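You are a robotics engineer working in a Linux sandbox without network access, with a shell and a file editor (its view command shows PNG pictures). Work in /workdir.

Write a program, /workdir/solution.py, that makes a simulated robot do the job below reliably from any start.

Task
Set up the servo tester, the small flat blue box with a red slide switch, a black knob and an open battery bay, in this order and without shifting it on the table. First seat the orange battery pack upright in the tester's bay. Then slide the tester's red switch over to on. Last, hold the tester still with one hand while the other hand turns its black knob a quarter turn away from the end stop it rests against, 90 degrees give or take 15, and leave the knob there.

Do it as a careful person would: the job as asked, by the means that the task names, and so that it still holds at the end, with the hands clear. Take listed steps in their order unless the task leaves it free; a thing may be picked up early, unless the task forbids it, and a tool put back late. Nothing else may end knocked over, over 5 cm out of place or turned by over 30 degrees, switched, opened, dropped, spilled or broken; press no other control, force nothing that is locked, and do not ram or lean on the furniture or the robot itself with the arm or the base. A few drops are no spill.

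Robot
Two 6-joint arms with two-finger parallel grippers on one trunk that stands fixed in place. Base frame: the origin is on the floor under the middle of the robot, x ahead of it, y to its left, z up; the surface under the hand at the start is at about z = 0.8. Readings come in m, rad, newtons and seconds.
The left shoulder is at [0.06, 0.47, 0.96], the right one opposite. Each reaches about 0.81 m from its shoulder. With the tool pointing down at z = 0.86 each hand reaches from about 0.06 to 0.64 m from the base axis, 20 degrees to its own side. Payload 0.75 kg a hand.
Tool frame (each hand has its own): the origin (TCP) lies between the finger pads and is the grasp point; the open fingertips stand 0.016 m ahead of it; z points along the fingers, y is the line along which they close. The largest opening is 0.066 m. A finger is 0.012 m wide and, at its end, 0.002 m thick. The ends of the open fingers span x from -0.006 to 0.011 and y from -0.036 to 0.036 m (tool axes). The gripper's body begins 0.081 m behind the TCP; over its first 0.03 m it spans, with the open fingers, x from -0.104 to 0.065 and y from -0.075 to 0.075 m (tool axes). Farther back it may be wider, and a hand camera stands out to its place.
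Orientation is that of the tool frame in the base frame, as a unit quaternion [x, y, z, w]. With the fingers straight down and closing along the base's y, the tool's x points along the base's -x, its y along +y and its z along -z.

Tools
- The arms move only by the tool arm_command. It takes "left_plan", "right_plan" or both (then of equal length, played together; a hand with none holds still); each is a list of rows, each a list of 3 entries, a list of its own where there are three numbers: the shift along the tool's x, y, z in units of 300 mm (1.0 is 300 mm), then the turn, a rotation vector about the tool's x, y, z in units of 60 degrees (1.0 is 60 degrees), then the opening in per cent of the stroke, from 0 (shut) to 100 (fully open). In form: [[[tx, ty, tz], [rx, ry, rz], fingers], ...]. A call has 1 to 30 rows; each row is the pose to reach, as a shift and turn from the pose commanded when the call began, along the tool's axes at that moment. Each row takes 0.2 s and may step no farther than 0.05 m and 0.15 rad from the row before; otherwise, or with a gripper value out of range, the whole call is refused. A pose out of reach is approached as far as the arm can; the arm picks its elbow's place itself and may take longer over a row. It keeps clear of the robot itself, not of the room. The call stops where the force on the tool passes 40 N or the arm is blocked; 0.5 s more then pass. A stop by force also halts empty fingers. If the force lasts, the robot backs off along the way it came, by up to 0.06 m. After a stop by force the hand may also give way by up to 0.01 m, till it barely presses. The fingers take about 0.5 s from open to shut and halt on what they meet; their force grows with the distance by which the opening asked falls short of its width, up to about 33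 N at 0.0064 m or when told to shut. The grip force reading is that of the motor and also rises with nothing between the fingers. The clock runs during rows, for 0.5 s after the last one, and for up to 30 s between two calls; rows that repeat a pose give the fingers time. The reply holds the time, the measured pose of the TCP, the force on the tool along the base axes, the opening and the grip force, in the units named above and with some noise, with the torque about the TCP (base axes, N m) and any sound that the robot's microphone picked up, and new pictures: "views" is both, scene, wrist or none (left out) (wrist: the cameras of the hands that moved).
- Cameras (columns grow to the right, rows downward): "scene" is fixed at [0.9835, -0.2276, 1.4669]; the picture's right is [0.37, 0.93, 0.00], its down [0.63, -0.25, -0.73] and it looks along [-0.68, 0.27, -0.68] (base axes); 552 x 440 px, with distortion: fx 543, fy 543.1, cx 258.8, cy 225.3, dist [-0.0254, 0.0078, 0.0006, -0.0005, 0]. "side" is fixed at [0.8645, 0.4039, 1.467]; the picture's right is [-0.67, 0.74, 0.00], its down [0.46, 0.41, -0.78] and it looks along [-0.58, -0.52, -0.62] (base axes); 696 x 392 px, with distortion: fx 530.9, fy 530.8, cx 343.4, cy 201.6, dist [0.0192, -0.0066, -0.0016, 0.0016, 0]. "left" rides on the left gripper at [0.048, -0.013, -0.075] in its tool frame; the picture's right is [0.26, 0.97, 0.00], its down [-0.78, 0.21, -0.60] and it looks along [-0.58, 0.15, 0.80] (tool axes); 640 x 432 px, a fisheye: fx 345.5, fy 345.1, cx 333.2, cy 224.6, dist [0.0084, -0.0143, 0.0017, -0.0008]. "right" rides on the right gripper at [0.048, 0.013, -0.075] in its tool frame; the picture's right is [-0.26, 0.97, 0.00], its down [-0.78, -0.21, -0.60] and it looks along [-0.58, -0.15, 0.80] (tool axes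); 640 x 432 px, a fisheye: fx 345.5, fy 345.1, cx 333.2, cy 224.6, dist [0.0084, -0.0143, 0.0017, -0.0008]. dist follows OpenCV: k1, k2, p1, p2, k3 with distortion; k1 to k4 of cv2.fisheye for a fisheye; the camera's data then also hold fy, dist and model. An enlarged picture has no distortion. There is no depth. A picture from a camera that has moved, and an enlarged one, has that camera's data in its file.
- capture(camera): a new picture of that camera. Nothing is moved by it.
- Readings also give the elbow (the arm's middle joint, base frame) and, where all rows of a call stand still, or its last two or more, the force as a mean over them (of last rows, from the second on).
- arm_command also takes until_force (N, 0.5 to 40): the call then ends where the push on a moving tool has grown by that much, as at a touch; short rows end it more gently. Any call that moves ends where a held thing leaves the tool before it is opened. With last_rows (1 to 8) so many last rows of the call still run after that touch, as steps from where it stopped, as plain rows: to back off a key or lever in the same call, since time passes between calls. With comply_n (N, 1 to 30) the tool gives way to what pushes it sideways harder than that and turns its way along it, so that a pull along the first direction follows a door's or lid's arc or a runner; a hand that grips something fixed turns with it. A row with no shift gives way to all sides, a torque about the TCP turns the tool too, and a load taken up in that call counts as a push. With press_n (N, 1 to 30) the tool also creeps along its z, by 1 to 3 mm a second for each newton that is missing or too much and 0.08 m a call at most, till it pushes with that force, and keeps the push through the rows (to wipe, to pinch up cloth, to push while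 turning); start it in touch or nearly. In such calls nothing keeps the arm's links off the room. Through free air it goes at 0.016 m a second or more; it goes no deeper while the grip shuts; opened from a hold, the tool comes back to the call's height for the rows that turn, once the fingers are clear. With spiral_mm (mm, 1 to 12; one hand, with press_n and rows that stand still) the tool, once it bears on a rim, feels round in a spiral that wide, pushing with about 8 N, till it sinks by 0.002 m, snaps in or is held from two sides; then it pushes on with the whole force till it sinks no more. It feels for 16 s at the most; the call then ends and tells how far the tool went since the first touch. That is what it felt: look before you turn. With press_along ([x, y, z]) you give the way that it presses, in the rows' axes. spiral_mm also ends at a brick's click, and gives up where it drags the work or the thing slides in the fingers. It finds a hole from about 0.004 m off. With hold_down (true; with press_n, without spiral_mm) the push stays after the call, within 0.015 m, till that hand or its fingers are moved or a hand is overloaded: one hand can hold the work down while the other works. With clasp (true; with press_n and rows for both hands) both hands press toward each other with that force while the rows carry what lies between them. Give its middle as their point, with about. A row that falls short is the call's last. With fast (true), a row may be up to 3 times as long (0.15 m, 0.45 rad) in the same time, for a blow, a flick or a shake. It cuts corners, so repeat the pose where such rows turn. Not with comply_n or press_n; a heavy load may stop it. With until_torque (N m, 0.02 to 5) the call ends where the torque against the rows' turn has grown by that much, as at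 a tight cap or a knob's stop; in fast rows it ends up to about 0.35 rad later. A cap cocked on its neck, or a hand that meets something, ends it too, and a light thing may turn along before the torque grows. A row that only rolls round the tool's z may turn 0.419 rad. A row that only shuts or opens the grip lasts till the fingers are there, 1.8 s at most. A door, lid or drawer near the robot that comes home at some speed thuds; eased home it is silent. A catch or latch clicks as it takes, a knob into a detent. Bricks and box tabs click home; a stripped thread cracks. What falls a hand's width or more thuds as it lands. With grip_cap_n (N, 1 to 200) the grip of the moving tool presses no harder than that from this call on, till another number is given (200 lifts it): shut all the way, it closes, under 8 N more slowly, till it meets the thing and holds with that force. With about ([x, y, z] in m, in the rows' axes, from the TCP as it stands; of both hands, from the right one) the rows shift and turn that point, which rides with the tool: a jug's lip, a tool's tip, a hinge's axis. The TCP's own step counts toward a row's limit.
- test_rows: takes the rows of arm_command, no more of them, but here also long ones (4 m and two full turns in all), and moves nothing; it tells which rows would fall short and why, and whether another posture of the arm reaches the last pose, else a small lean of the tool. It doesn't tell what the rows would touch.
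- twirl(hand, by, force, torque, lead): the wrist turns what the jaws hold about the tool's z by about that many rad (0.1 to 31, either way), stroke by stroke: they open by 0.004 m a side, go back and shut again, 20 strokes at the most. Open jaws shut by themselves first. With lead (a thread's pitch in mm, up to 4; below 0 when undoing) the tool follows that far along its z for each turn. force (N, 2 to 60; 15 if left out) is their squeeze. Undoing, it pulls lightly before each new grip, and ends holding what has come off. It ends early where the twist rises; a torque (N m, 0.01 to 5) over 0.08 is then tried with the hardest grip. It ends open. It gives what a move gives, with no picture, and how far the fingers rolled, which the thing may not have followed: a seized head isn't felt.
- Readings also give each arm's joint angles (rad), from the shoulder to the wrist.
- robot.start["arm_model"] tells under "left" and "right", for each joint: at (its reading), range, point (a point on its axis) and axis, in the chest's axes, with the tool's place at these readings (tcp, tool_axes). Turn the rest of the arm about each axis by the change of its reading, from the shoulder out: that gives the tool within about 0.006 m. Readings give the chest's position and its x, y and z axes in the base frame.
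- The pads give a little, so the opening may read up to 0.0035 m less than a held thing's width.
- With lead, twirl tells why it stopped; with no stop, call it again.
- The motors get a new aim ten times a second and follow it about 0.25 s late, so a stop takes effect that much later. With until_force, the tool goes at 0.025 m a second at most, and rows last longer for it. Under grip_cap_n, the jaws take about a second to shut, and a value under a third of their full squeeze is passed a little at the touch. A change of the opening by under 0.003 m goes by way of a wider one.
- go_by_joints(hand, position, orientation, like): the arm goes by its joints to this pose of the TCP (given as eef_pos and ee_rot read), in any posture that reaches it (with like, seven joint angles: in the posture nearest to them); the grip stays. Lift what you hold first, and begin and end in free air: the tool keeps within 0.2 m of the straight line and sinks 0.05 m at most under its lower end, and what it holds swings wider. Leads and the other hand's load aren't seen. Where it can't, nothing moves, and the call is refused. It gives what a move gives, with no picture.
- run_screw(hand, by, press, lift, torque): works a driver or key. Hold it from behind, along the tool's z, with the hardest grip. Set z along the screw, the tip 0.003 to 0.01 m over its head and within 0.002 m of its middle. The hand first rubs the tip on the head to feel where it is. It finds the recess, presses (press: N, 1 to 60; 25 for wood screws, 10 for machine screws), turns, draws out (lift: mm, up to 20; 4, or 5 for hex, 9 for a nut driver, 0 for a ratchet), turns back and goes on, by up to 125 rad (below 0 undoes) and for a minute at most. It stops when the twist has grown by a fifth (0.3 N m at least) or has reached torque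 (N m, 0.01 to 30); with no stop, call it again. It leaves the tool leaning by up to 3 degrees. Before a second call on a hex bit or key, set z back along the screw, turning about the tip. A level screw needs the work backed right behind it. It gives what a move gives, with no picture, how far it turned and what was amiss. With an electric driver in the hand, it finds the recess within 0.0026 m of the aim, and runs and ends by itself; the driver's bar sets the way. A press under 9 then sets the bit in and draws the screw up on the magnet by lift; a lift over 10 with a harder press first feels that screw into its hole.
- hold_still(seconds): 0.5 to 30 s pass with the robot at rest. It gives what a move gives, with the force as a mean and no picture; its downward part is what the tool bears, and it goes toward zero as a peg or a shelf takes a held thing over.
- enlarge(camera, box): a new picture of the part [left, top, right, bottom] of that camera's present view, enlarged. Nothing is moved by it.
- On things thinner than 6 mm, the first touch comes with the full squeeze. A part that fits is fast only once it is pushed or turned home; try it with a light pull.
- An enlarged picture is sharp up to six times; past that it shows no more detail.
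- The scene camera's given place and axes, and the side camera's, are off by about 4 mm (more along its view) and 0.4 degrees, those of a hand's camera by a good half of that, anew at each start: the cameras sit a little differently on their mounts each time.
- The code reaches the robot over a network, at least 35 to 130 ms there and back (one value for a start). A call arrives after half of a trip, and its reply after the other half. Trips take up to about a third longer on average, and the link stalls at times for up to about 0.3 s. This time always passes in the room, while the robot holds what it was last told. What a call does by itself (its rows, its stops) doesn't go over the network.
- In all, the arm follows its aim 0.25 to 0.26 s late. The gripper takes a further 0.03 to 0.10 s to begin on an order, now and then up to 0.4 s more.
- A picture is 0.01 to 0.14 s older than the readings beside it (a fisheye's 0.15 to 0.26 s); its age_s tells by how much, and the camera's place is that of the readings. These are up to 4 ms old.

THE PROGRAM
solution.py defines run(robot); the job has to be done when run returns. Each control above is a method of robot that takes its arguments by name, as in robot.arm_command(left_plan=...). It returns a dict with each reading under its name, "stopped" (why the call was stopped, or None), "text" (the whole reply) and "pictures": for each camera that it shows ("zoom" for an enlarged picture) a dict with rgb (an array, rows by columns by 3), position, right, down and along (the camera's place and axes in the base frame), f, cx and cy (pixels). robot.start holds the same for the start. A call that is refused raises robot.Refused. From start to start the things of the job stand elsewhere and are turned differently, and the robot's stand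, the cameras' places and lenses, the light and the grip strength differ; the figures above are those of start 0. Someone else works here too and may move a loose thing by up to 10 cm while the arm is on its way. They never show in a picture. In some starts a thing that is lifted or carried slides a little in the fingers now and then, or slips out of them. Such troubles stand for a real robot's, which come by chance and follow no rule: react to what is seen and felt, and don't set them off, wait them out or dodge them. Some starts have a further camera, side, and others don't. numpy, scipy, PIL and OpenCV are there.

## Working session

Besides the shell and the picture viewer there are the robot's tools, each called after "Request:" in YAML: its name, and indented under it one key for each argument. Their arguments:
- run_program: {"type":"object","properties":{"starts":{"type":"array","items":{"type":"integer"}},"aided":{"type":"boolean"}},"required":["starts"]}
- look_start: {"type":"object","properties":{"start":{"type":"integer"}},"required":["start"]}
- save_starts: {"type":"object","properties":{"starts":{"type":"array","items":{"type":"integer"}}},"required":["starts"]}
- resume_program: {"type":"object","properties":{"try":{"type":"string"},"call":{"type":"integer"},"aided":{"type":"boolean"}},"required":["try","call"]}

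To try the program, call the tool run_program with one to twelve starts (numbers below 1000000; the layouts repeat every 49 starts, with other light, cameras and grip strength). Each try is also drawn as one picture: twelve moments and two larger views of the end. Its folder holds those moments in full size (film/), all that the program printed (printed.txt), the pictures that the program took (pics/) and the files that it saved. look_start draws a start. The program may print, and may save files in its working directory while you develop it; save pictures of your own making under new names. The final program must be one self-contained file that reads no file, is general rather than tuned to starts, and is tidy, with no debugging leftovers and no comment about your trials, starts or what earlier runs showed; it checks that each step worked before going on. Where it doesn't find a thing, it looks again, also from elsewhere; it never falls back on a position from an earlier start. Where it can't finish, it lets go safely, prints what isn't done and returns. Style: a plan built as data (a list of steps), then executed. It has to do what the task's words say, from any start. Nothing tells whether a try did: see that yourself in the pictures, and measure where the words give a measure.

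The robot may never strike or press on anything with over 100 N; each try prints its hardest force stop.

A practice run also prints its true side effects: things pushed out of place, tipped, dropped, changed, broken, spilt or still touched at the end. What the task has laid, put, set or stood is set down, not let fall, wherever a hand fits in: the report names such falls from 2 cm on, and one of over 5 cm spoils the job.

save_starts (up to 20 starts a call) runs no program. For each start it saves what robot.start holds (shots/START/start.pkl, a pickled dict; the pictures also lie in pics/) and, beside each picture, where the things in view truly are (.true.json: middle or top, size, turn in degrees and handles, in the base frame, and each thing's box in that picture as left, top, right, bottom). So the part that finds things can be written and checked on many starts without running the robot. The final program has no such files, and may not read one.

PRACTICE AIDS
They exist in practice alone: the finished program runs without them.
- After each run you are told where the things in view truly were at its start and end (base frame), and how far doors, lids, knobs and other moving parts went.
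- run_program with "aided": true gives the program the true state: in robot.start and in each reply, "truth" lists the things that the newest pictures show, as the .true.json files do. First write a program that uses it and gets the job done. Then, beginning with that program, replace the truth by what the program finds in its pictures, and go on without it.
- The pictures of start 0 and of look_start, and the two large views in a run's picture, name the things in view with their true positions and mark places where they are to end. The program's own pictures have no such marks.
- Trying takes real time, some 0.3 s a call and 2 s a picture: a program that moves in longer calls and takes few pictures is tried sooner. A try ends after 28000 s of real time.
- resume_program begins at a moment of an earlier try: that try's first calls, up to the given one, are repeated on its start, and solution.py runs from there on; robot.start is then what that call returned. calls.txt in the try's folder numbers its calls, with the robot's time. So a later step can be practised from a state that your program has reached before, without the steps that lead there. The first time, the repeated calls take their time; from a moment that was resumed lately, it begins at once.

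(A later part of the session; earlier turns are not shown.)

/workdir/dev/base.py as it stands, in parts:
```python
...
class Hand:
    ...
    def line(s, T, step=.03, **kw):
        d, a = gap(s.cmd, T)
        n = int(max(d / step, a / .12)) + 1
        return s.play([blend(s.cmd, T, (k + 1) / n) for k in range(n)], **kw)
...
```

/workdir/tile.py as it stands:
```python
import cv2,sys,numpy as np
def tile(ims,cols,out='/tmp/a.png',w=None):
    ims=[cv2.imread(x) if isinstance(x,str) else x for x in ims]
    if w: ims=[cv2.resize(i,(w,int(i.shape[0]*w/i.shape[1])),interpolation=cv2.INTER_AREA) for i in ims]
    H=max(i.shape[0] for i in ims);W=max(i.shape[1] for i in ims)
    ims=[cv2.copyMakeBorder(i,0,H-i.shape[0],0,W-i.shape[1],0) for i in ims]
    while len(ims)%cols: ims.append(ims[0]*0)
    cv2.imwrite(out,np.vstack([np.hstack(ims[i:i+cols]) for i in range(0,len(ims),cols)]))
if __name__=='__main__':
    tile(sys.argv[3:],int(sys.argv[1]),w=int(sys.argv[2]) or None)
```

```bash
cd /workdir/dev; cat > geom.py <<'E'
import itertools

import cv2
import numpy as np
from scipy.spatial.transform import Rotation

MM = 0.001
TABLE = 0.8
UP = np.array([0.0, 0.0, 1.0])
rad, inv, norm = np.radians, np.linalg.inv, np.linalg.norm


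# ------------------------------------------------------------------ geometry

def frame(p=(0, 0, 0), R=None):
    T = np.eye(4)
    T[:3, 3] = p
    if R is not None:
        T[:3, :3] = R
    return T


def turn(v):
    return Rotation.from_rotvec(v).as_matrix()


def rotvec(R):
    return Rotation.from_matrix(R).as_rotvec()


def carry(T, points):
    return np.asarray(points) @ T[:3, :3].T + T[:3, 3]


def unit(v):
    return v / np.maximum(norm(v, axis=-1, keepdims=True), 1e-12)


def wrap(angle):
    return (angle + np.pi) % (2 * np.pi) - np.pi


def heading(v):
    return np.arctan2(v[1], v[0])


def flat(x, y, yaw, z=TABLE):
    return frame([x, y, z], turn(UP * yaw))


def moved(T, shift=(0, 0, 0), spin=(0, 0, 0), pivot=None):
    """T turned about a pivot (its own origin if none), then shifted, both in base axes."""
    R = turn(np.asarray(spin, float))
    pivot = T[:3, 3] if pivot is None else pivot
    return frame(pivot + R @ (T[:3, 3] - pivot) + shift, R @ T[:3, :3])


def blend(A, B, t):
    return moved(A, t * (B[:3, 3] - A[:3, 3]), t * rotvec(B[:3, :3] @ A[:3, :3].T))


def gap(A, B):
    return norm(A[:3, 3] - B[:3, 3]), norm(rotvec(A[:3, :3].T @ B[:3, :3]))


def lean(azimuth, tilt):
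    """Tool axes with the fingers tilted from straight down toward an azimuth."""
    return turn(UP * azimuth) @ turn([0, np.pi - tilt, 0])


def block(centre, size):
    """Low and high corner, in metres, of a box given in millimetres."""
    return (np.array(centre) + np.outer([-0.5, 0.5], size)) * MM


def corners(box):
    return np.array(list(itertools.product(*box.T)))

E
cat > vision.py <<'E'
from geom import *
# ------------------------------------------------------------------ the things' shapes
# Tester frame: origin on the table under its middle, x from OFF toward ON.
# Battery frame: origin in its middle, x along its width, z from its foot to its top.

PANEL, BAY_FLOOR, BAY_RIM = 18 * MM, 22 * MM, 44 * MM
CASE = block([0, 0, 9], [130, 90, 18])
BAY = block([-38, 22, 31], [46, 34, 26])
PLUG = block([0, 18, 26], [9, 6, 16])
SWITCH = block([-46, -24, 25], [12, 12, 14])
KNOB = block([34, -18, 26], [20, 20, 16])
DISPLAY = block([36, 24, 19], [36, 14, 0])
OUTLINE = block([0, 0, 18], [126, 86, 0])
PACK = block([0, 0, 0], [34, 22, 72])
SWITCH_TRAVEL = 12 * MM


def is_blue(c):
    return c[..., 2] > 1.12 * c[..., 0] + 2


def is_orange(c):
    return (c[..., 1] < 0.64 * c[..., 0]) & (c[..., 2] < 0.55 * c[..., 1]) & (c[..., 0] > 45)


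def is_red(c):
    return (c[..., 1] < 0.48 * c[..., 0]) & (c[..., 2] > 0.5 * c[..., 1]) & (c[..., 0] > 50)


def is_dark(c):
    return (c.max(axis=-1) < 66) & ~is_blue(c)


def is_pale(c):
    return (c[..., 1] > 0.88 * c[..., 0]) & (c[..., 1] > 85) & ~is_blue(c)


def is_table(c):
    return (c[..., 1] > 0.6 * c[..., 0]) & (c[..., 2] < 0.7 * c[..., 1]) & (c[..., 0] > 66)


# Kind of edge: a colour mix that falls across it, and tests for its inner and outer side.
EDGE_KINDS = {
    'case': ((-1.0, 0, 1.0), lambda a, b: is_blue(a) & is_table(b)),
    'outline': ((0, 0.5, 0.5), lambda a, b: is_blue(a) & ~is_dark(b)),
    'display': ((0, 1.0, 0), lambda a, b: is_pale(a) & (b[..., 1] < 0.75 * a[..., 1])),
    'switch': ((1.0, -0.5, -0.5), lambda a, b: is_red(a) & ~is_red(b) & ~is_dark(b)),
    'knob': ((1.0, 0, -1.0), lambda a, b: ~is_blue(a) & (a[..., 0] < 130) & is_blue(b)),
    'pack': ((1.0, -1.33, 0), lambda a, b: is_orange(a) & ~is_orange(b) & ~is_dark(b)),
}


def box_edges(box, radius, spacing=3 * MM):
    """Rows of point, tangent and the two face normals along the edges of a rounded box."""
    core = box + np.outer([1, -1], [radius] * 3)
    rows = []
    for i, j, k in ((0, 1, 2), (1, 2, 0), (2, 0, 1)):
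        count = max(3, int((core[1, i] - core[0, i]) / spacing))
        for s, a, b in itertools.product((np.arange(count) + 1) / (count + 1), (0, 1), (0, 1)):
            point = np.empty(3)
            point[[i, j, k]] = core[0, i] + s * (core[1, i] - core[0, i]), core[a, j], core[b, k]
            rows.append([point, np.eye(3)[i], np.eye(3)[j] * (2 * a - 1), np.eye(3)[k] * (2 * b - 1)])
    return np.array(rows)


def box_outline(box, radius):
    """A function that gives the rounded box's contour as seen from an eye point."""
    P, T, A, B = box_edges(box, radius).transpose(1, 0, 2)

    def contour(eye):
        sight = eye - P
        seen = ((A * sight).sum(1) - radius) * ((B * sight).sum(1) - radius) < 0
        out = unit(np.cross(T, sight))
        out *= np.sign((out * (A + B)).sum(1))[:, None]
        return (P + radius * out)[seen], T[seen], out[seen]
    return contour


def decal_outline(box, trim, spacing):
    """The same for a rectangle that lies flat on the tester, less its corners."""
    rows = []
    for i, side in itertools.product((0, 1), (0, 1)):
        for s in np.linspace(box[0, i] + trim, box[1, i] - trim, int((box[1, i] - box[0, i]) / spacing)):
            point = box[side].copy()
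            point[i] = s
            rows.append([point, np.eye(3)[i], np.eye(3)[1 - i] * (2 * side - 1)])
    return lambda eye: np.array(rows).transpose(1, 0, 2)


def knob_outline(box, taper=1 * MM):
    """The same for the knob: the far rim of its top, the near rim of its foot and its flanks."""
    middle, radius = box.mean(0), (box[1, 0] - box[0, 0]) / 2
    angle = np.linspace(0, 2 * np.pi, 28, endpoint=False)
    out = np.c_[np.cos(angle), np.sin(angle), 0 * angle]

    def contour(eye):
        toward = unit((eye - middle) * [1, 1, 0])
        facing = out @ toward
        top = middle + out * (radius - taper) + UP * (box[1, 2] - middle[2])
        foot = middle + out * radius + UP * (box[0, 2] - middle[2])
        far, near = facing < -0.3, facing > 0.3
        parts = [(top[far], np.cross(UP, out[far]), out[far]), (foot[near], np.cross(UP, out[near]), out[near])]
        for side in (np.cross(UP, toward), np.cross(toward, UP)):
            s = np.linspace(-0.35, 0.35, 4)[:, None]
            flank = middle + side * (radius - taper * (s + 0.5)) + UP * s * (box[1, 2] - box[0, 2])
            parts.append((flank, np.tile(UP, (4, 1)), np.tile(side, (4, 1))))
        return [np.vstack(column) for column in zip(*parts)]
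    return contour


def blocked(points, eye, box):
    """Whether the lines from the points to the eye pass through the box."""
    ray = eye - points
    ray[np.abs(ray) < 1e-9] = 1e-9
    ends = (box[:, None, :] - points) / ray
    enter, leave = ends.min(0).max(1), ends.max(0).min(1)
    return (leave > np.maximum(enter, 0)) & (enter < 1)


class Node:
    """A pose with what was believed of it before the pictures: its prior and that prior's spread."""

    def __init__(self, pose, shift, spin, pivot=None):
        self.pose, self.prior = pose.copy(), pose.copy()
        self.pivot = carry(inv(pose), pose[:3, 3] if pivot is None else pivot)
        self.spread = np.maximum(np.r_[np.broadcast_to(shift, 3), np.broadcast_to(spin, 3)], 1e-6)

    def drift(self):
        return np.r_[carry(self.pose, self.pivot) - carry(self.prior, self.pivot),
                     rotvec(self.pose[:3, :3] @ self.prior[:3, :3].T)]


class Body(Node):
    """A thing as parts: (kind of edge, contour function, solid box or None)."""

    def __init__(self, parts, pose, shift=0.0, spin=0.0):
        super().__init__(pose, shift, spin)
        self.parts = parts


def tester_parts():
    return [('case', box_outline(CASE, 1.5 * MM), CASE), ('case', box_outline(BAY, 1.5 * MM), BAY),
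            ('outline', decal_outline(OUTLINE, 5 * MM, 3 * MM), None),
            ('display', decal_outline(DISPLAY, 2 * MM, 2 * MM), None),
            ('knob', knob_outline(KNOB), KNOB), (None, None, PLUG)]


TESTER_PARTS = tester_parts()
SWITCH_PARTS = [('switch', box_outline(SWITCH, 1.5 * MM), SWITCH)]
PACK_PARTS = [('pack', box_outline(PACK, 1.5 * MM), PACK)]


# ------------------------------------------------------------------ pictures

def camera_pose(picture):
    U, _, V = np.linalg.svd(np.column_stack([picture[k] for k in ('right', 'down', 'along')]))
    return frame(picture['position'], U @ V)


class View(Node):
    """A picture with its lens and the pose of its camera."""

    def __init__(self, picture, pose, shift, spin, pivot=None):
        super().__init__(pose, shift, spin, pivot)
        self.picture = picture
        self.rgb = picture['rgb'].astype(np.float32)

    def project(self, points):
        pic = self.picture
        x, y, z = np.moveaxis(carry(inv(self.pose), points), -1, 0)
        k = pic.get('dist', np.zeros(5))
        if pic.get('model') == 'fisheye':
            r = np.hypot(x, y) + 1e-12
            a = np.minimum(np.arctan2(r, z), 1.4)
            scale = a * (1 + k[0] * a ** 2 + k[1] * a ** 4 + k[2] * a ** 6 + k[3] * a ** 8) / r
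            u, v = x * scale, y * scale
        else:
            x, y = x / np.maximum(z, 1e-3), y / np.maximum(z, 1e-3)
            r2 = np.minimum(x * x + y * y, 2.0)
            scale = 1 + k[0] * r2 + k[1] * r2 ** 2
            u = x * scale + 2 * k[2] * x * y + k[3] * (r2 + 2 * x * x)
            v = y * scale + 2 * k[3] * x * y + k[2] * (r2 + 2 * y * y)
        return np.stack([pic['cx'] + pic['f'] * u, pic['cy'] + pic.get('fy', pic['f']) * v], -1)

    def inside(self, pixels, margin=0):
        height, width = self.rgb.shape[:2]
        return ((pixels >= margin) & (pixels <= np.array([width, height]) - 1 - margin)).all(-1)

    def colours(self, pixels):
        grid = pixels.astype(np.float32)
        return cv2.remap(self.rgb, grid[..., 0], grid[..., 1], cv2.INTER_LINEAR, borderMode=cv2.BORDER_REPLICATE)

    def hidden(self, points, bodies, skip=None):
        result = np.zeros(len(points), bool)
        for body in bodies:
            back = inv(body.pose)
            for _, _, solid in body.parts:
                if solid is not None and solid is not skip:
                    result |= blocked(carry(back, points), carry(back, self.pose[:3, 3]), solid)
        return result


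def find_edges(view, body, bodies, reach):
    """Looks across each visible piece of the body's contour, `reach` metres each way, for its edge.

    Gives the pieces' points, the picture normals, the edges' pixels and the pieces looked at."""
    eye = view.pose[:3, 3]
    found, looked = [], 0
    for kind, contour, solid in body.parts:
        if kind is None:
            continue
        P, T, out = contour(carry(inv(body.pose), eye))
        world = carry(body.pose, P)
        pixel = view.project(world)
        keep = view.inside(pixel, 4) & (world[:, 2] > TABLE - 0.01)
        keep &= ~view.hidden(world + UP * 0.3 * MM, bodies, solid)
        if not keep.any():
            continue
        P, T, out, world, pixel = P[keep], T[keep], out[keep], world[keep], pixel[keep]
        normal = unit(view.project(carry(body.pose, P + T * MM)) - pixel) @ [[0, 1], [-1, 0]]
        across = ((view.project(carry(body.pose, P + out * MM)) - pixel) * normal).sum(1)
        normal *= np.sign(across)[:, None]
        scale = view.picture['f'] / norm(world - eye, axis=1).mean()
        span, side = int(np.clip(reach * scale, 2, 45)), int(np.clip(0.8 * MM * scale, 3, 4))
        if kind == 'outline' and reach > 1.6 * MM:
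            continue
        steps = np.arange(-span - side, span + side + 1)
        rays = pixel[:, None] + steps[:, None] * normal[:, None]
        sideways = (normal @ [[0, 1], [-1, 0]])[:, None]
        colour = np.mean([view.colours(rays + k * sideways) for k in (-1.5, 0, 1.5)], 0)
        mix, test = EDGE_KINDS[kind]
        level = colour @ np.array(mix, np.float32)
        if kind == 'outline':
            strength = level - np.maximum(np.roll(level, 2, 1), np.roll(level, -2, 1))
            strength[np.abs(across) < 1.5] = 0
            shape = level
        else:
            strength = shape = np.roll(level, 1, 1) - np.roll(level, -1, 1)
        good = (shape >= np.roll(shape, 1, 1)) & (shape > np.roll(shape, -1, 1)) & (strength > 8)
        good &= test(np.roll(colour, side, 1), np.roll(colour, -side, 1))
        good &= (np.abs(steps) <= span) & view.inside(rays, side)
        merit = np.where(good, strength / (1 + (2 * steps / span) ** 2), 0)
        row = np.flatnonzero(merit.max(1) > 0)
        at = merit.argmax(1)[row]
        before, peak, after = (shape[row, at + k] for k in (-1, 0, 1))
        offset = steps[at] + 0.5 * (before - after) / (before - 2 * peak + after - 1e-6)
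        edge = pixel[row] + offset[:, None] * normal[row]
        found.append(np.c_[P[row], normal[row], edge])
        looked += len(P)
    return (np.vstack(found) if found else np.zeros((0, 7))), looked


def fit(views, bodies, reach):
    """Moves cameras and things, within their priors, until the contours lie on the pictures' edges.

    Gives for each view and body the number of edge pieces that agree and the number looked at."""
    nodes = views + bodies
    stages = [r for r in (16 * MM, 10 * MM, 6 * MM, 4 * MM, 2.5 * MM) if r <= reach] + [1.5 * MM, 1.2 * MM]
    tally = np.zeros((len(views), len(bodies), 2), int)
    for stage in stages:
        pairs = [(i, j, *find_edges(view, body, bodies, stage))
                 for i, view in enumerate(views) for j, body in enumerate(bodies)]
        for softness in (1.0, 0.5, 0.25, 0.25):
            H = np.diag(np.concatenate([node.spread ** -2 for node in nodes]))
            g = H @ np.concatenate([node.drift() for node in nodes])
            for i, j, edges, looked in pairs:
                view, body = views[i], bodies[j]
                tally[i, j] = 0, looked
                if not len(edges):
                    continue
                world, normal = carry(body.pose, edges[:, :3]), edges[:, 3:5]
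                pixels = view.project(world + np.vstack([np.zeros(3), np.eye(3)])[:, None] * 1e-5)
                miss = ((pixels[0] - edges[:, 5:]) * normal).sum(1)
                slope = ((pixels[1:] - pixels[0]) * normal).sum(2).T / 1e-5
                scale = view.picture['f'] / norm(world - view.pose[:3, 3], axis=1)
                noise = np.hypot(0.5, 0.25 * MM * scale)
                weight = (1 + (miss / np.maximum(softness * stage * scale, noise)) ** 2) ** -2 / (2 * noise) ** 2
                J = np.zeros((len(edges), len(nodes), 6))
                for index, node, sign in ((i, view, -1), (len(views) + j, body, 1)):
                    J[:, index] = sign * np.c_[slope, np.cross(world - carry(node.pose, node.pivot), slope)]
                J = J.reshape(len(edges), -1)
                H += J.T @ (J * weight[:, None])
                g += J.T @ (miss * weight)
                tally[i, j, 0] = (np.abs(miss) < 1.5 * noise).sum()
            for node, step in zip(nodes, -np.linalg.solve(H, g).reshape(-1, 6)):
                node.pose = moved(node.pose, step[:3], step[3:], carry(node.pose, node.pivot))
    for node, doubt in zip(nodes, np.sqrt(np.diag(inv(H))).reshape(-1, 6)):
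        node.doubt = doubt
    return tally
E
cat > dbg.py <<'E'
import sys,pickle,json,glob
sys.path.insert(0,'/workdir')
from tile import tile
import numpy as np,cv2
np.set_printoptions(linewidth=200,suppress=True,precision=2)
def draw(V,view,bodies,z=1,reach=.0015):
    im=cv2.resize(view.picture['rgb'][:,:,::-1],None,fx=z,fy=z,interpolation=cv2.INTER_CUBIC).copy()
    for b in bodies:
        for kind,contour,solid in b.parts:
            if kind is None: continue
            P=contour(V.carry(V.inv(b.pose),view.pose[:3,3]))[0]
            w=V.carry(b.pose,P); w=w[~view.hidden(w+V.UP*.0003,bodies,solid)]
            for p in view.project(w):
                if abs(p).max()<3000: cv2.circle(im,tuple(np.round(((p+.5)*z-.5)*16).astype(int).tolist()),16,(255,0,255),-1,cv2.LINE_AA,4)
        for p in V.find_edges(view,b,bodies,reach)[0][:,5:]:
            cv2.circle(im,tuple(np.round(((p+.5)*z-.5)*16).astype(int).tolist()),16,(0,255,0),-1,cv2.LINE_AA,4)
    return im
def rectify(V,view,T,z,box=(-70,70,-50,50),s=6):
    x,y=np.meshgrid(np.arange(box[0],box[1],1/s),np.arange(box[3],box[2],-1/s))
    px=view.project(V.carry(T,np.stack([x,y,0*x+z],-1)*.001))
    im=view.colours(px)[:,:,::-1].astype(np.uint8).copy()
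    for k in range(box[0],box[1],10): cv2.line(im,((k-box[0])*s,0),((k-box[0])*s,2000),(0,255,0) if k else (0,0,255),1)
    for k in range(box[2],box[3],10): cv2.line(im,(0,(box[3]-k)*s),(2000,(box[3]-k)*s),(0,255,0) if k else (0,0,255),1)
    return im
E
cat > a4.py <<'E'
from dbg import *
import vision as V
from vision import *
D=pickle.load(open('../runs/005_start8/log.pkl','rb'))
T=flat(.377,-.053,rad(-68))
ims=[]
import time
for i in (13,54):
    p=D['log'][i]['r']['pictures']['zoom']; tcp=D['log'][i-1]['read'][:3,3]
    v=View(p,camera_pose(p),.01,rad(4),tcp); B=[Body(TESTER_PARTS,T),Body(SWITCH_PARTS,T)]
    t=time.time(); print(fit([v],B,.016).tolist(),v.drift()*[1e3,1e3,1e3,57,57,57],time.time()-t)
    ims+=[draw(V,v,B,1),rectify(V,v,T,18)]
tile(ims,2)
E
python3 a4.py
```

```text
[[[186, 381], [9, 18]]] [-2.67 -1.59 -2.3  -0.37 -4.14 -3.03] 0.06623363494873047
[[[197, 369], [6, 18]]] [-3.01 -3.81  3.87 -1.73 -0.44  1.13] 0.06669473648071289
```

View /tmp/a.png

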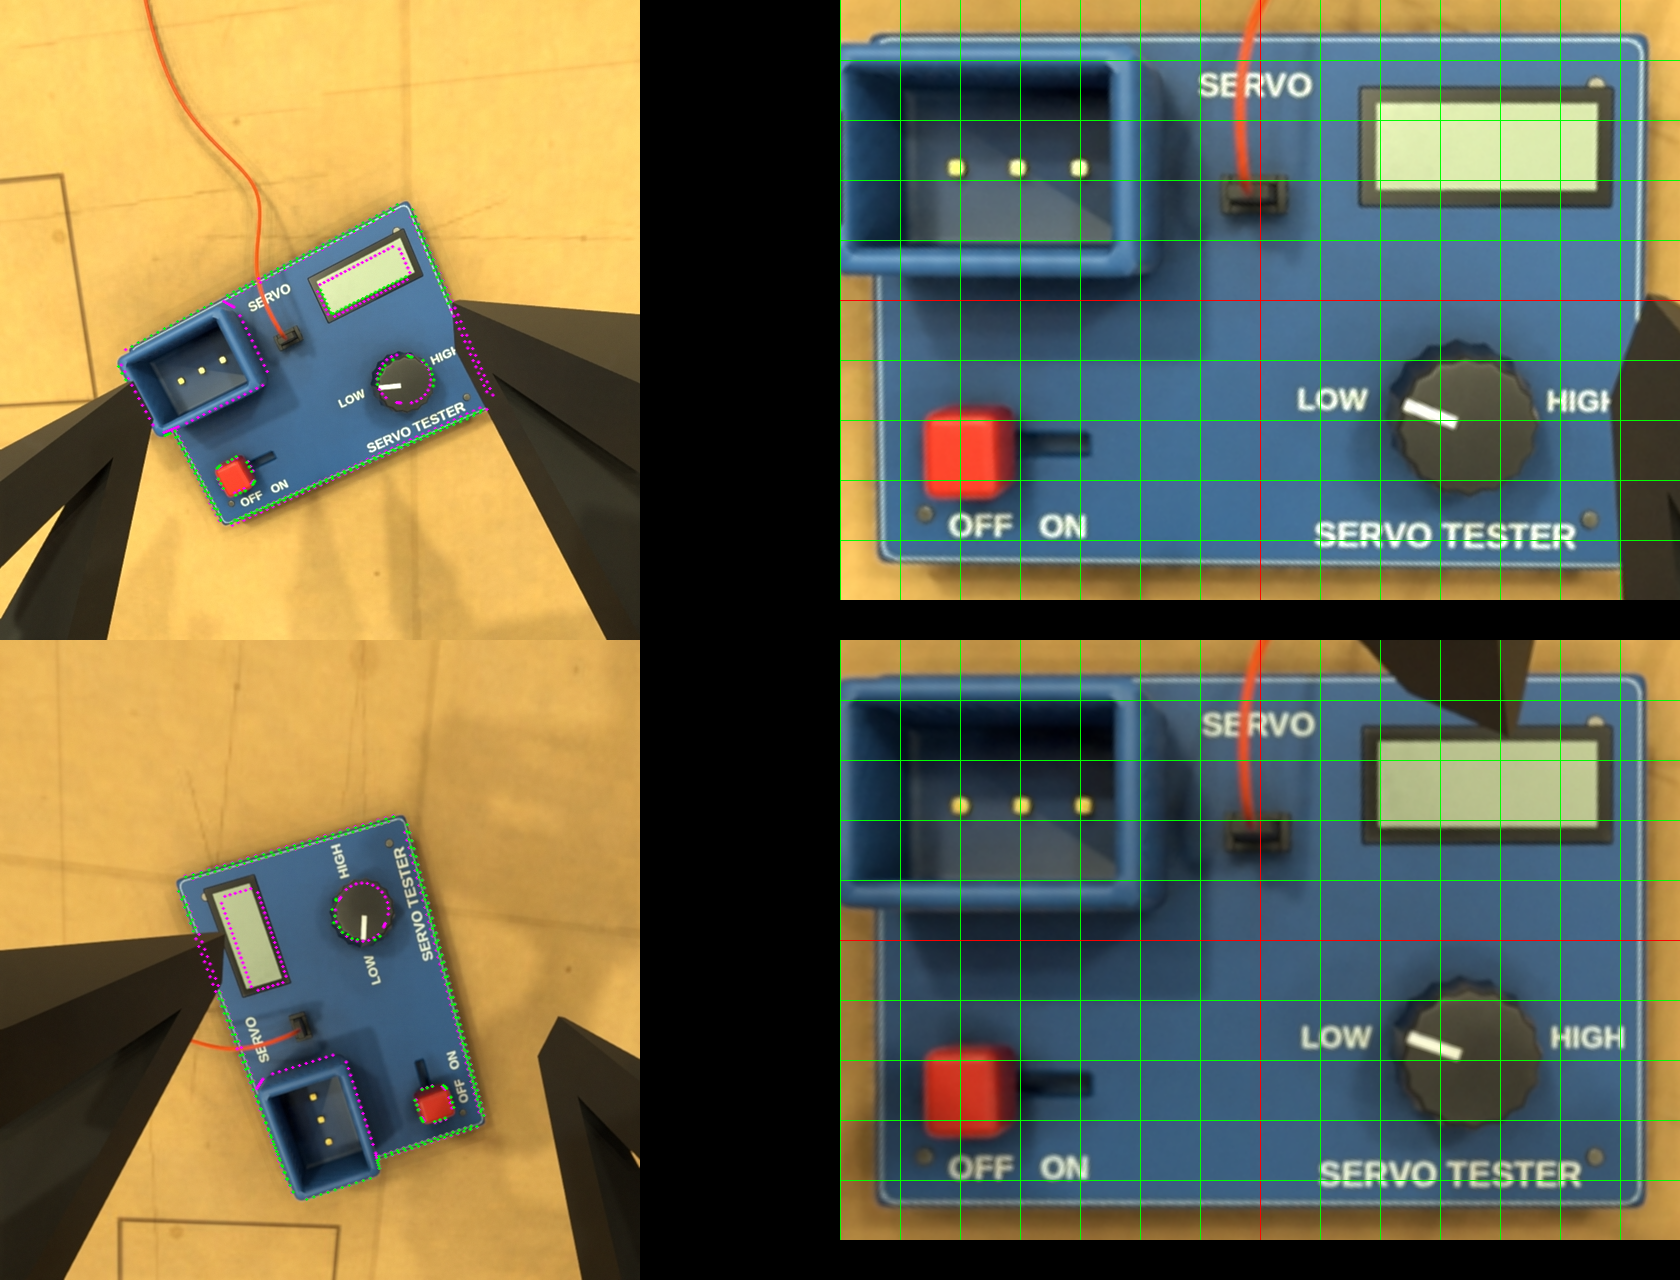

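```bash
cd /workdir/dev; cat > a5.py <<'E'
from dbg import *
import vision as V
from vision import *
from scipy.optimize import least_squares
from scipy.spatial import cKDTree
D=pickle.load(open('../runs/005_start8/log.pkl','rb'))
T=flat(.377,-.053,rad(-68))
names='cr ox oy oz dx dy dw dh dz bw bh br bt kr kt kh sw sh sz sr sx sy cb'.split()
x0=np.array([1.5,127,87,18,38,26,37,15,19.5,46,34,1.5,44,12,1,16,13,13,32,1.5,-46,-24,0.])
def parts(x):
    p=dict(zip(names,x))
    case=block([0,0,9+p['cb']/2],[130,90,18-p['cb']]); bay=block([-38,22,(p['bt']+14)/2],[p['bw'],p['bh'],p['bt']-14]); knob=block([34,-18,18+p['kh']/2],[2*p['kr'],2*p['kr'],p['kh']])
    sw=block([p['sx'],p['sy'],(18+p['sz'])/2],[p['sw'],p['sh'],p['sz']-18])
    return [('case',box_outline(case,p['cr']*MM),case),('case',box_outline(bay,p['br']*MM),bay),('outline',decal_outline(block([0,0,p['oz']],[p['ox'],p['oy'],0]),5*MM,3*MM),None),
      ('display',decal_outline(block([p['dx'],p['dy'],p['dz']],[p['dw'],p['dh'],0]),2*MM,2*MM),None),('knob',knob_outline(knob,p['kt']*MM),knob),('switch',box_outline(sw,p['sr']*MM),sw)]
views=[]
for i,e in enumerate(D['log']):
    if e['tag'].startswith('zoom'):
        p=e['r']['pictures']['zoom']; piv=D['log'][i-1]['read'][:3,3] if i>1 else None
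    elif e['tag']=='view' and i not in(58,59,17): p=e['r']['pictures'][e['side']]; piv=e['read'][:3,3]
    else: continue
    views.append(View(p,camera_pose(p),.01,rad(4) if i>1 else rad(.5),piv))
x=x0.copy()
for it in range(3):
    P=parts(x); B=Body(P+[(None,None,PLUG)],T)
    M=[]
    for v in views:
        t=fit([v],[B],.016 if it==0 else .0025)
        m=[]
        for part in P:
            b=Body([part],T); m.append(find_edges(v,b,[B],.0012)[0])
        M.append(m)
    def res(x,dv,only=None,P=None):
        P=P or parts(x); out=[]
        for k,(v,m) in enumerate(zip(views,M)):
            if only is not None and k!=only: continue
            keep=v.pose; v.pose=moved(keep,dv[k,:3]*MM,dv[k,3:]*.01,T[:3,3]); o=[]
            for part,e in zip(P,m):
                if not len(e): continue
                C,Tn,_=part[1](carry(inv(T),keep[:3,3])); j=cKDTree(C).query(e[:,:3])[1]
                Q=C[j]+Tn[j]*((e[:,:3]-C[j])*Tn[j]).sum(1)[:,None]
                w=carry(T,Q); sc=v.picture['f']/norm(w-v.pose[:3,3],axis=1)
                o.append(((v.project(w)-e[:,5:])*e[:,3:5]).sum(1)/sc*1000)
            v.pose=keep; out.append(np.concatenate(o))
        return out
    dv=np.zeros((len(views),6))
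    for gn in range(3):
        r0=res(x,dv); r=np.concatenate(r0); J=np.zeros((len(r),len(x)+dv.size)); off=np.r_[0,np.cumsum([len(a) for a in r0])]
        for j in range(len(x)):
            y=x.copy(); y[j]+=.01; J[:,j]=np.clip((np.concatenate(res(y,dv))-r)/.01,-2,2)
        PP=parts(x)
        for k in range(len(views)):
            for j in range(6):
                d=dv.copy(); d[k,j]+=.01; J[off[k]:off[k+1],len(x)+6*k+j]=(res(x,d,k,PP)[0]-r0[k])/.01
        w=1/(1+(r/.25)**2)**2
        lam=np.r_[np.full(len(x),.1),np.full(dv.size,.01)]; lam[names.index('oz')]=100
        s=-np.linalg.solve(J.T@(J*w[:,None])+np.diag(lam),J.T@(w*r)+lam*np.r_[x-x0,dv.ravel()])
        x+=s[:len(x)]; dv+=s[len(x):].reshape(-1,6)
    for k,v in enumerate(views): v.pose=moved(v.pose,dv[k,:3]*MM,dv[k,3:]*.01,T[:3,3])
    print(dict(zip(names,np.round(x,2).tolist())),np.median(abs(r)))
for v in views: print(v.picture.get('model','zoom'),v.drift()*[1e3,1e3,1e3,57.3,57.3,57.3])
E
time python3 a5.py
```

```text
{'cr': 2.1, 'ox': 126.69, 'oy': 87.14, 'oz': 17.96, 'dx': 38.05, 'dy': 26.02, 'dw': 36.25, 'dh': 14.27, 'dz': 19.28, 'bw': 46.11, 'bh': 34.29, 'br': 2.99, 'bt': 44.69, 'kr': 12.24, 'kt': 1.37, 'kh': 15.86, 'sw': 12.34, 'sh': 13.73, 'sz': 31.49, 'sr': 2.46, 'sx': -45.97, 'sy': -23.95, 'cb': 1.84} 0.051091237151594165
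{'cr': 2.15, 'ox': 126.65, 'oy': 87.15, 'oz': 17.96, 'dx': 38.03, 'dy': 26.02, 'dw': 36.23, 'dh': 14.25, 'dz': 19.26, 'bw': 46.16, 'bh': 34.3, 'br': 3.42, 'bt': 44.91, 'kr': 12.38, 'kt': 1.56, 'kh': 15.88, 'sw': 12.01, 'sh': 13.86, 'sz': 31.13, 'sr': 2.4, 'sx': -46.05, 'sy': -23.95, 'cb': 2.08} 0.04215747935963666
{'cr': 2.16, 'ox': 126.64, 'oy': 87.15, 'oz': 17.96, 'dx': 38.03, 'dy': 26.01, 'dw': 36.23, 'dh': 14.25, 'dz': 19.25, 'bw': 46.18, 'bh': 34.27, 'br': 3.55, 'bt': 44.99, 'kr': 12.5, 'kt': 1.7, 'kh': 15.9, 'sw': 11.98, 'sh': 13.89, 'sz': 31.06, 'sr': 2.41, 'sx': -46.06, 'sy': -23.96, 'cb': 2.11} 0.04134725715838154
zoom [ 2.97 -0.81  2.98  0.09 -0.03 -0.39]
zoom [-0.2  -4.26  3.07 -0.29 -0.14 -0.59]
fisheye [ 3.16 -0.74 -2.95 -1.82 -0.79 -2.59]
zoom [ 3.1  -0.69 -2.83 -2.02 -0.71 -2.7 ]
fisheye [ 2.45 -0.19 -2.93 -1.62 -0.46 -2.5 ]
zoom [ 2.75 -0.19 -3.27 -1.72 -0.37 -2.55]
fisheye [-0.99 -1.25 -3.97 -2.18  0.55 -2.02]
zoom [-0.79 -0.59 -4.42 -2.43  0.68 -2.07]
fisheye [ 5.56  0.44 -1.04 -0.86 -1.33 -2.8 ]
zoom [ 5.65  0.24 -1.06 -0.86 -1.15 -2.82]
fisheye [ 4.74 -1.74 -1.65 -0.83 -0.71 -2.75]
zoom [ 4.81 -1.7  -2.05 -0.66 -0.81 -2.77]
fisheye [ 0.29  2.9  -4.43 -0.6   0.66 -1.51]
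fisheye [ 0.33  3.27 -4.44 -0.48  0.82 -1.46]
fisheye [-4.9   5.91 -3.87 -0.4   1.99 -0.28]
fisheye [-1.82 -1.44  2.6  -1.66 -0.27  0.9 ]
zoom [-1.93 -1.83  1.91 -1.58 -0.26  0.8 ]
fisheye [-2.27 -1.77  2.54 -1.71 -0.24  0.84]
zoom [-2.32 -2.3   2.15 -1.61 -0.2   0.8 ]
fisheye [-3.6  -2.97  2.55 -1.86  0.03  0.38]
zoom [-3.19 -2.91  1.87 -2.03  0.19  0.35]
fisheye [-0.27 -2.53  3.18 -1.42 -0.1   1.13]
zoom [-0.48 -2.55  2.94 -1.31 -0.08  1.08]
fisheye [-2.31 -4.38  4.7  -1.48 -0.04  1.15]
zoom [-1.69 -4.51  4.14 -1.48  0.07  1.12]
fisheye [-1.89 -2.01  4.85 -1.79  0.29  1.09]
fisheye [-1.89 -2.03  4.3  -1.78  0.27  0.79]
fisheye [-5.1  -2.98  2.83 -1.92  0.88 -0.07]
real	0m16.952s
user	0m17.501s
sys	0m0.340s
```

```bash
cd /workdir/dev; python3 - <<'E'
s=open('vision.py').read()
s=s.replace("CASE = block([0, 0, 9], [130, 90, 18])","CASE = block([0, 0, 10], [130, 90, 16])")
s=s.replace("BAY = block([-38, 22, 31], [46, 34, 26])","BAY = block([-38, 22, 30.2], [46, 34, 28.4])")
s=s.replace("SWITCH = block([-46, -24, 25], [12, 12, 14])","SWITCH = block([-46, -24, 24.6], [12, 14, 13.2])")
s=s.replace("KNOB = block([34, -18, 26], [20, 20, 16])","KNOB = block([34, -18, 26], [24.8, 24.8, 16])")
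s=s.replace("DISPLAY = block([36, 24, 19], [36, 14, 0])","DISPLAY = block([38, 26, 19.25], [36.2, 14.2, 0])")
s=s.replace("OUTLINE = block([0, 0, 18], [126, 86, 0])","OUTLINE = block([0, 0, 18], [126.65, 87.15, 0])")
s=s.replace("box_outline(CASE, 1.5 * MM)","box_outline(CASE, 2.1 * MM)").replace("box_outline(BAY, 1.5 * MM)","box_outline(BAY, 2.5 * MM)").replace("box_outline(SWITCH, 1.5 * MM)","box_outline(SWITCH, 2.4 * MM)").replace("taper=1 * MM","taper=1.6 * MM")
s=s.replace("""    'pack': (""","""    'finger': ((-0.5, -0.5, 0), lambda a, b: (a[..., 0] < 110) & (b.max(axis=-1) > 1.5 * a.max(axis=-1))),
    'pack': (""")
open('vision.py','w').write(s)
E
cat > a6.py <<'E'
from dbg import *
import vision as V
from vision import *
def fparts(x,opening):
    # x: Ax,Az,Bx,Bz,Cy,Dx(at z=-25),Ex,Ey(at z=-15)
    rows=[]
    for sg in(-1,1):
        A,B,C,D,E=[np.array([a,sg*(b+opening*500),c])*MM for a,b,c in((x[0],0,x[1]),(x[2],0,x[3]),(x[2],x[4],x[3]),(x[5],0,-25),(x[6],x[7],-15))]
        for a,b,n,out in((A,B,8,[0,0,1]),(A,D,14,[0,-sg,0]),(C,E,14,[0,0,1])):
            for s in np.linspace(.12,.88,n): rows.append([a+s*(b-a),unit(b-a),out])
    rows=np.array(rows,float).transpose(1,0,2)
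    return [('finger',lambda eye:rows,None)]
x=np.array([-6,16,6,16,2,-20,20,13.])
data=[]
for s in range(0,40):
    d=pickle.load(open(f'../shots/{s}/start.pkl','rb'))
    for c in('left','right'):
        p=d['pictures'][c]; T=frame(d[c+'_eef_pos'],Rotation.from_quat(d[c+'_ee_rot']).as_matrix())
        data.append((c,p,inv(T)@camera_pose(p),d[c+'_opening']))
for c in('left','right'):
    Ms=np.array([m for cc,p,m,o in data if cc==c]); print(c,'\n',np.round(Ms.mean(0),4).tolist(),Ms.std(0).max())
mount={c:np.mean([m for cc,p,m,o in data if cc==c],0) for c in('left','right')}
T0=frame([0,0,1])
views=[View(p,T0@mount[c],.0025,rad(.25)) for c,p,m,o in data]
for it in range(6):
    Hs=np.eye(8)*.01; gs=np.zeros(8); R=[]
    for v in views:
        B=Body(fparts(x,.066),T0); fit([v],[B],.006 if it<2 else .0025)
        e=find_edges(v,B,[B],.0025 if it<3 else .001)[0]
        if len(e)<30: continue
        P0=B.parts[0][1](0)[0]; idx=[np.argmin(norm(P0-q,axis=1)) for q in e[:,:3]]
        def res(x,d):
            keep=v.pose; v.pose=moved(keep,d[:3],d[3:]); r=((v.project(carry(T0,fparts(x,.066)[0][1](0)[0][idx]))-e[:,5:])*e[:,3:5]).sum(1); v.pose=keep; return r
        r=res(x,np.zeros(6)); w=1/(1+(r/(3 if it<3 else 1))**2)**2
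        Jx=np.array([(res(x+.01*k,np.zeros(6))-r)/.01 for k in np.eye(8)]).T; Jd=np.array([(res(x,1e-5*k)-r)/1e-5 for k in np.eye(6)]).T
        Hdd=Jd.T@(Jd*w[:,None])+np.diag(v.spread**-2.); Hxd=Jx.T@(Jd*w[:,None]); gd=Jd.T@(w*r)+v.drift()/v.spread**2
        Hs+=Jx.T@(Jx*w[:,None])-Hxd@inv(Hdd)@Hxd.T; gs+=Jx.T@(w*r)-Hxd@inv(Hdd)@gd; R.append(np.median(abs(r)))
    x-=np.linalg.solve(Hs,gs); print(x,np.median(R),len(R))
dr=np.array([v.drift() for v in views])*[1e3,1e3,1e3,57,57,57]; print(dr[0::2].mean(0),dr[1::2].mean(0),dr.std(0),abs(dr).max(0))
B=Body(fparts(x,.066),T0)
tile([draw(V,views[k],[B],2)[160:660,200:1150] for k in(0,3)],2)
E
time python3 a6.py
```

```text
left 
 [[0.2563, -0.7754, -0.5771, 0.0477], [0.9666, 0.2055, 0.1532, -0.0127], [-0.0002, -0.5971, 0.8021, -0.074], [0.0, 0.0, 0.0, 1.0]] 0.0011312082803337383
right 
 [[-0.2561, -0.7754, -0.5772, 0.0475], [0.9666, -0.2053, -0.1531, 0.0127], [0.0002, -0.5972, 0.8021, -0.0756], [0.0, 0.0, 0.0, 1.0]] 0.0011329031676141897
[ -3.3   12.13   8.7   12.51  -9.37 -12.29  17.75  17.43] 3.689203000851898 80
[ -1.29  14.62  11.33  15.29 -20.84  -9.16  13.09  61.82] 2.227475812826502 80
[ -1.01  16.36  13.9   16.53 -36.33  -8.87   8.04  79.71] 0.47736993784770565 80
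[ -0.99  15.96  14.64  16.01 -40.95  -9.27   7.27  78.45] 0.4776580858145444 80
[ -0.94  15.89  15.85  15.94 -43.54  -9.32   5.44  81.87] 0.3540216193386683 80
[ -0.94  15.87  17.24  15.92 -45.04  -9.35   3.48  82.11] 0.3567007754849917 80
[ 0.06  0.68 -0.9   0.03 -0.01 -0.04] [ 0.02 -0.12  1.09 -0.05  0.    0.04] [1.75 1.3  2.33 0.05 0.02 0.05] [5.29 3.23 5.07 0.12 0.05 0.12]
real	0m12.463s
user	0m11.906s
sys	0m0.547s
```

View /tmp/a.png

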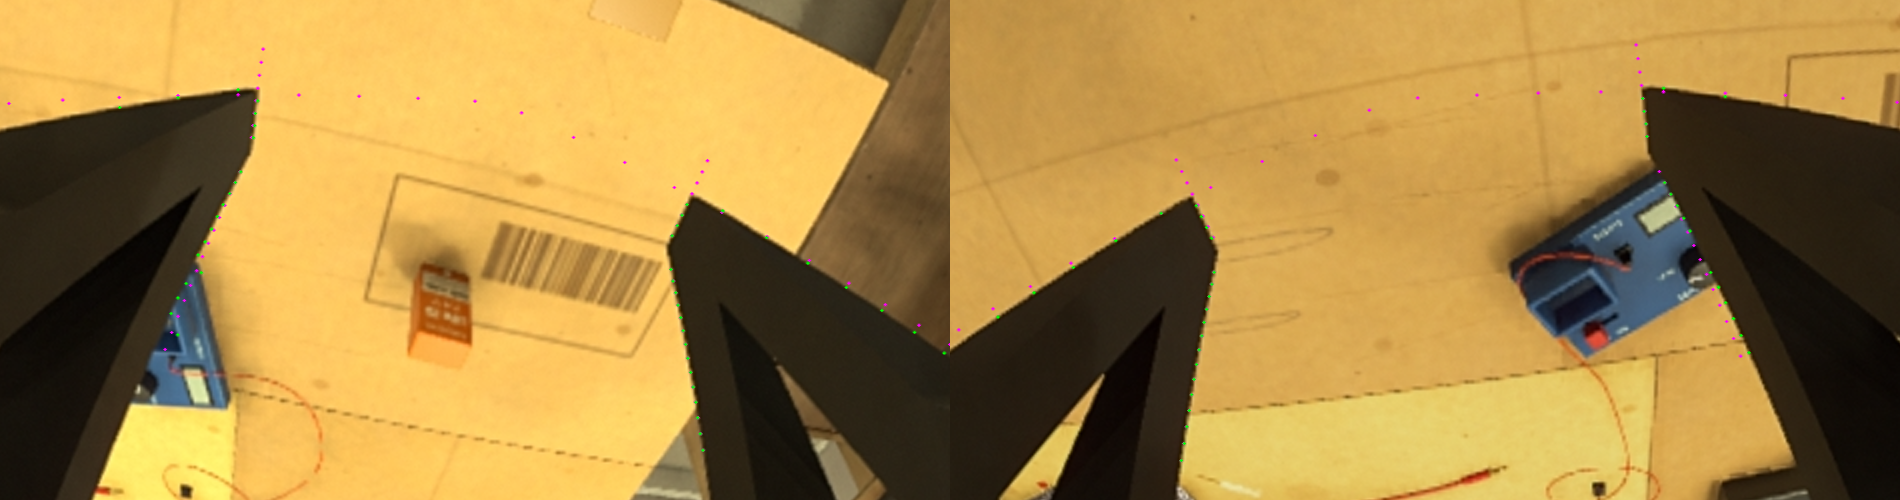

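```bash
cd /workdir/dev; sed -i 's/^x=np.array(\[-6,16,6,16,2,-20,20,13.\])/x=np.array([-1,16,11,16,1,-9.3,20,13.])/; s/Hs=np.eye(8)\*.01;/Hs=np.diag([.01,.01,1e7,.01,.01,.01,1e7,.01]);/' a6.py; python3 a6.py | tail -7
```

```text
[ 0.65 14.4  11.   17.01  1.38 -7.   20.    5.27] 1.7209666729412563 80
[ 0.71 18.07 11.   18.4  -0.78 -7.35 20.    5.5 ] 0.4695436287411376 80
[ 0.44 18.39 11.   18.52 -1.72 -7.49 20.    5.13] 0.41915344081888406 80
[ 0.93 17.67 11.   17.81 -0.29 -7.38 20.    5.82] 0.47295328177967255 80
[ 1.12 17.75 11.   17.9   0.39 -7.45 20.    6.59] 0.34771054312910143 80
[ 1.25 17.78 11.   17.92  0.88 -7.44 20.    7.09] 0.26323672250494873 80
[ 2.03  0.58  0.64  0.13  0.02 -0.18] [ 1.93 -0.12  2.6  -0.17  0.03  0.19] [1.72 1.32 2.52 0.16 0.03 0.19] [7.29 3.24 6.27 0.26 0.09 0.34]
```

View /tmp/a.png

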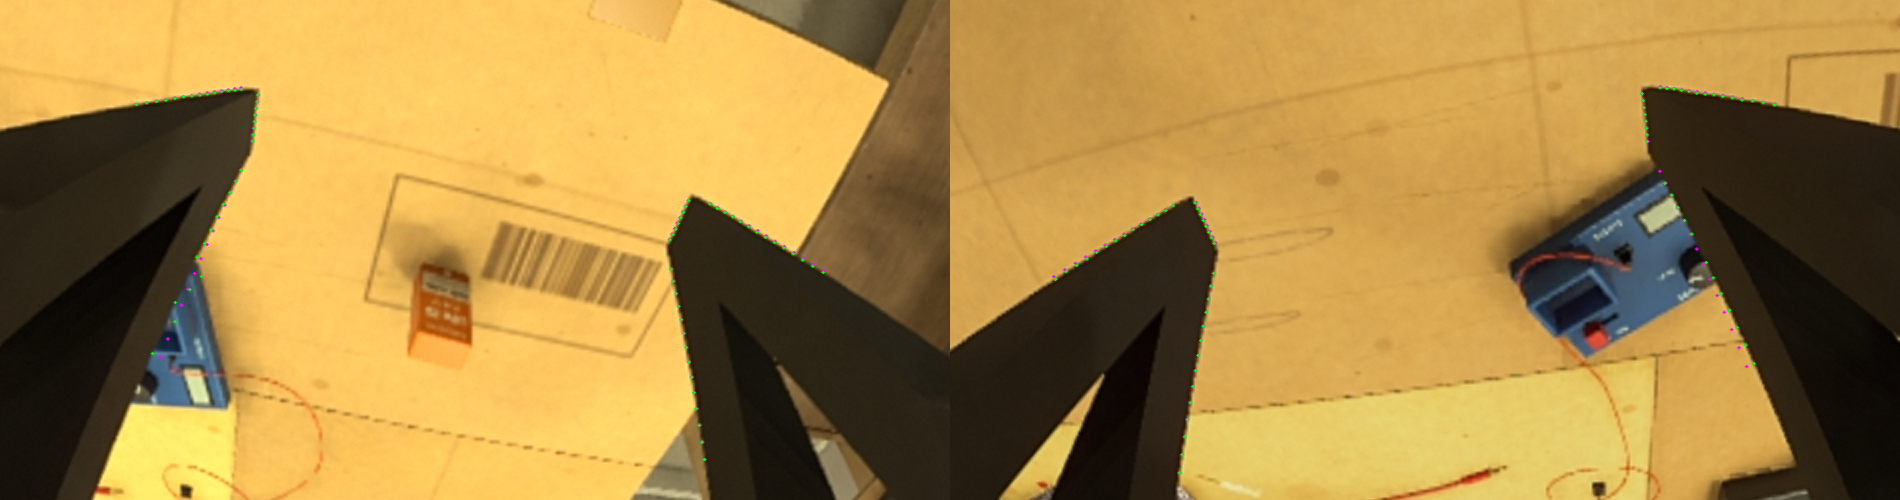

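```bash
cd /workdir/dev; python3 - <<'E'
s=open('a6.py').read()
s=s.replace("(x[5],0,-25)","(x[5],x[8],-25)").replace("x=np.array([-1,16,11,16,1,-9.3,20,13.])","x=np.array([-1,16,9,16,1.5,-9.3,18,9.,0])").replace("Hs=np.diag([.01,.01,1e7,.01,.01,.01,1e7,.01]); gs=np.zeros(8)","Hs=np.eye(9)*1.; gs=np.zeros(9)").replace("np.eye(8)","np.eye(9)").replace("range(6):\n    Hs","range(14):\n    Hs")
open('a6.py','w').write(s)
E
python3 a6.py | tail -9
```

```text
[ -1.33  16.35   8.27  16.29   2.9  -16.02  14.75  15.76   4.  ] 0.08693107057698665 80
[ -1.33  16.35   8.27  16.29   2.9  -16.02  14.75  15.76   4.  ] 0.08776106940347184 80
[ -1.33  16.35   8.27  16.29   2.9  -16.02  14.75  15.76   4.  ] 0.0867588484436439 80
[ -1.33  16.35   8.27  16.29   2.9  -16.02  14.75  15.76   4.  ] 0.08720716331233117 80
[ -1.33  16.35   8.27  16.29   2.9  -16.02  14.75  15.76   4.  ] 0.0876119729073661 80
[ -1.33  16.35   8.27  16.29   2.91 -16.02  14.75  15.76   4.  ] 0.08756612661682131 80
[ -1.33  16.35   8.27  16.29   2.91 -16.02  14.75  15.76   4.  ] 0.08773676305382844 80
[ -1.33  16.35   8.27  16.29   2.91 -16.02  14.75  15.76   4.  ] 0.08788946648260014 80
[ 0.05  0.23 -0.98 -0.03 -0.    0.02] [-0.06  0.24  0.99 -0.02  0.    0.01] [1.89 1.34 2.74 0.05 0.03 0.08] [5.98 3.69 7.69 0.17 0.06 0.21]
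```

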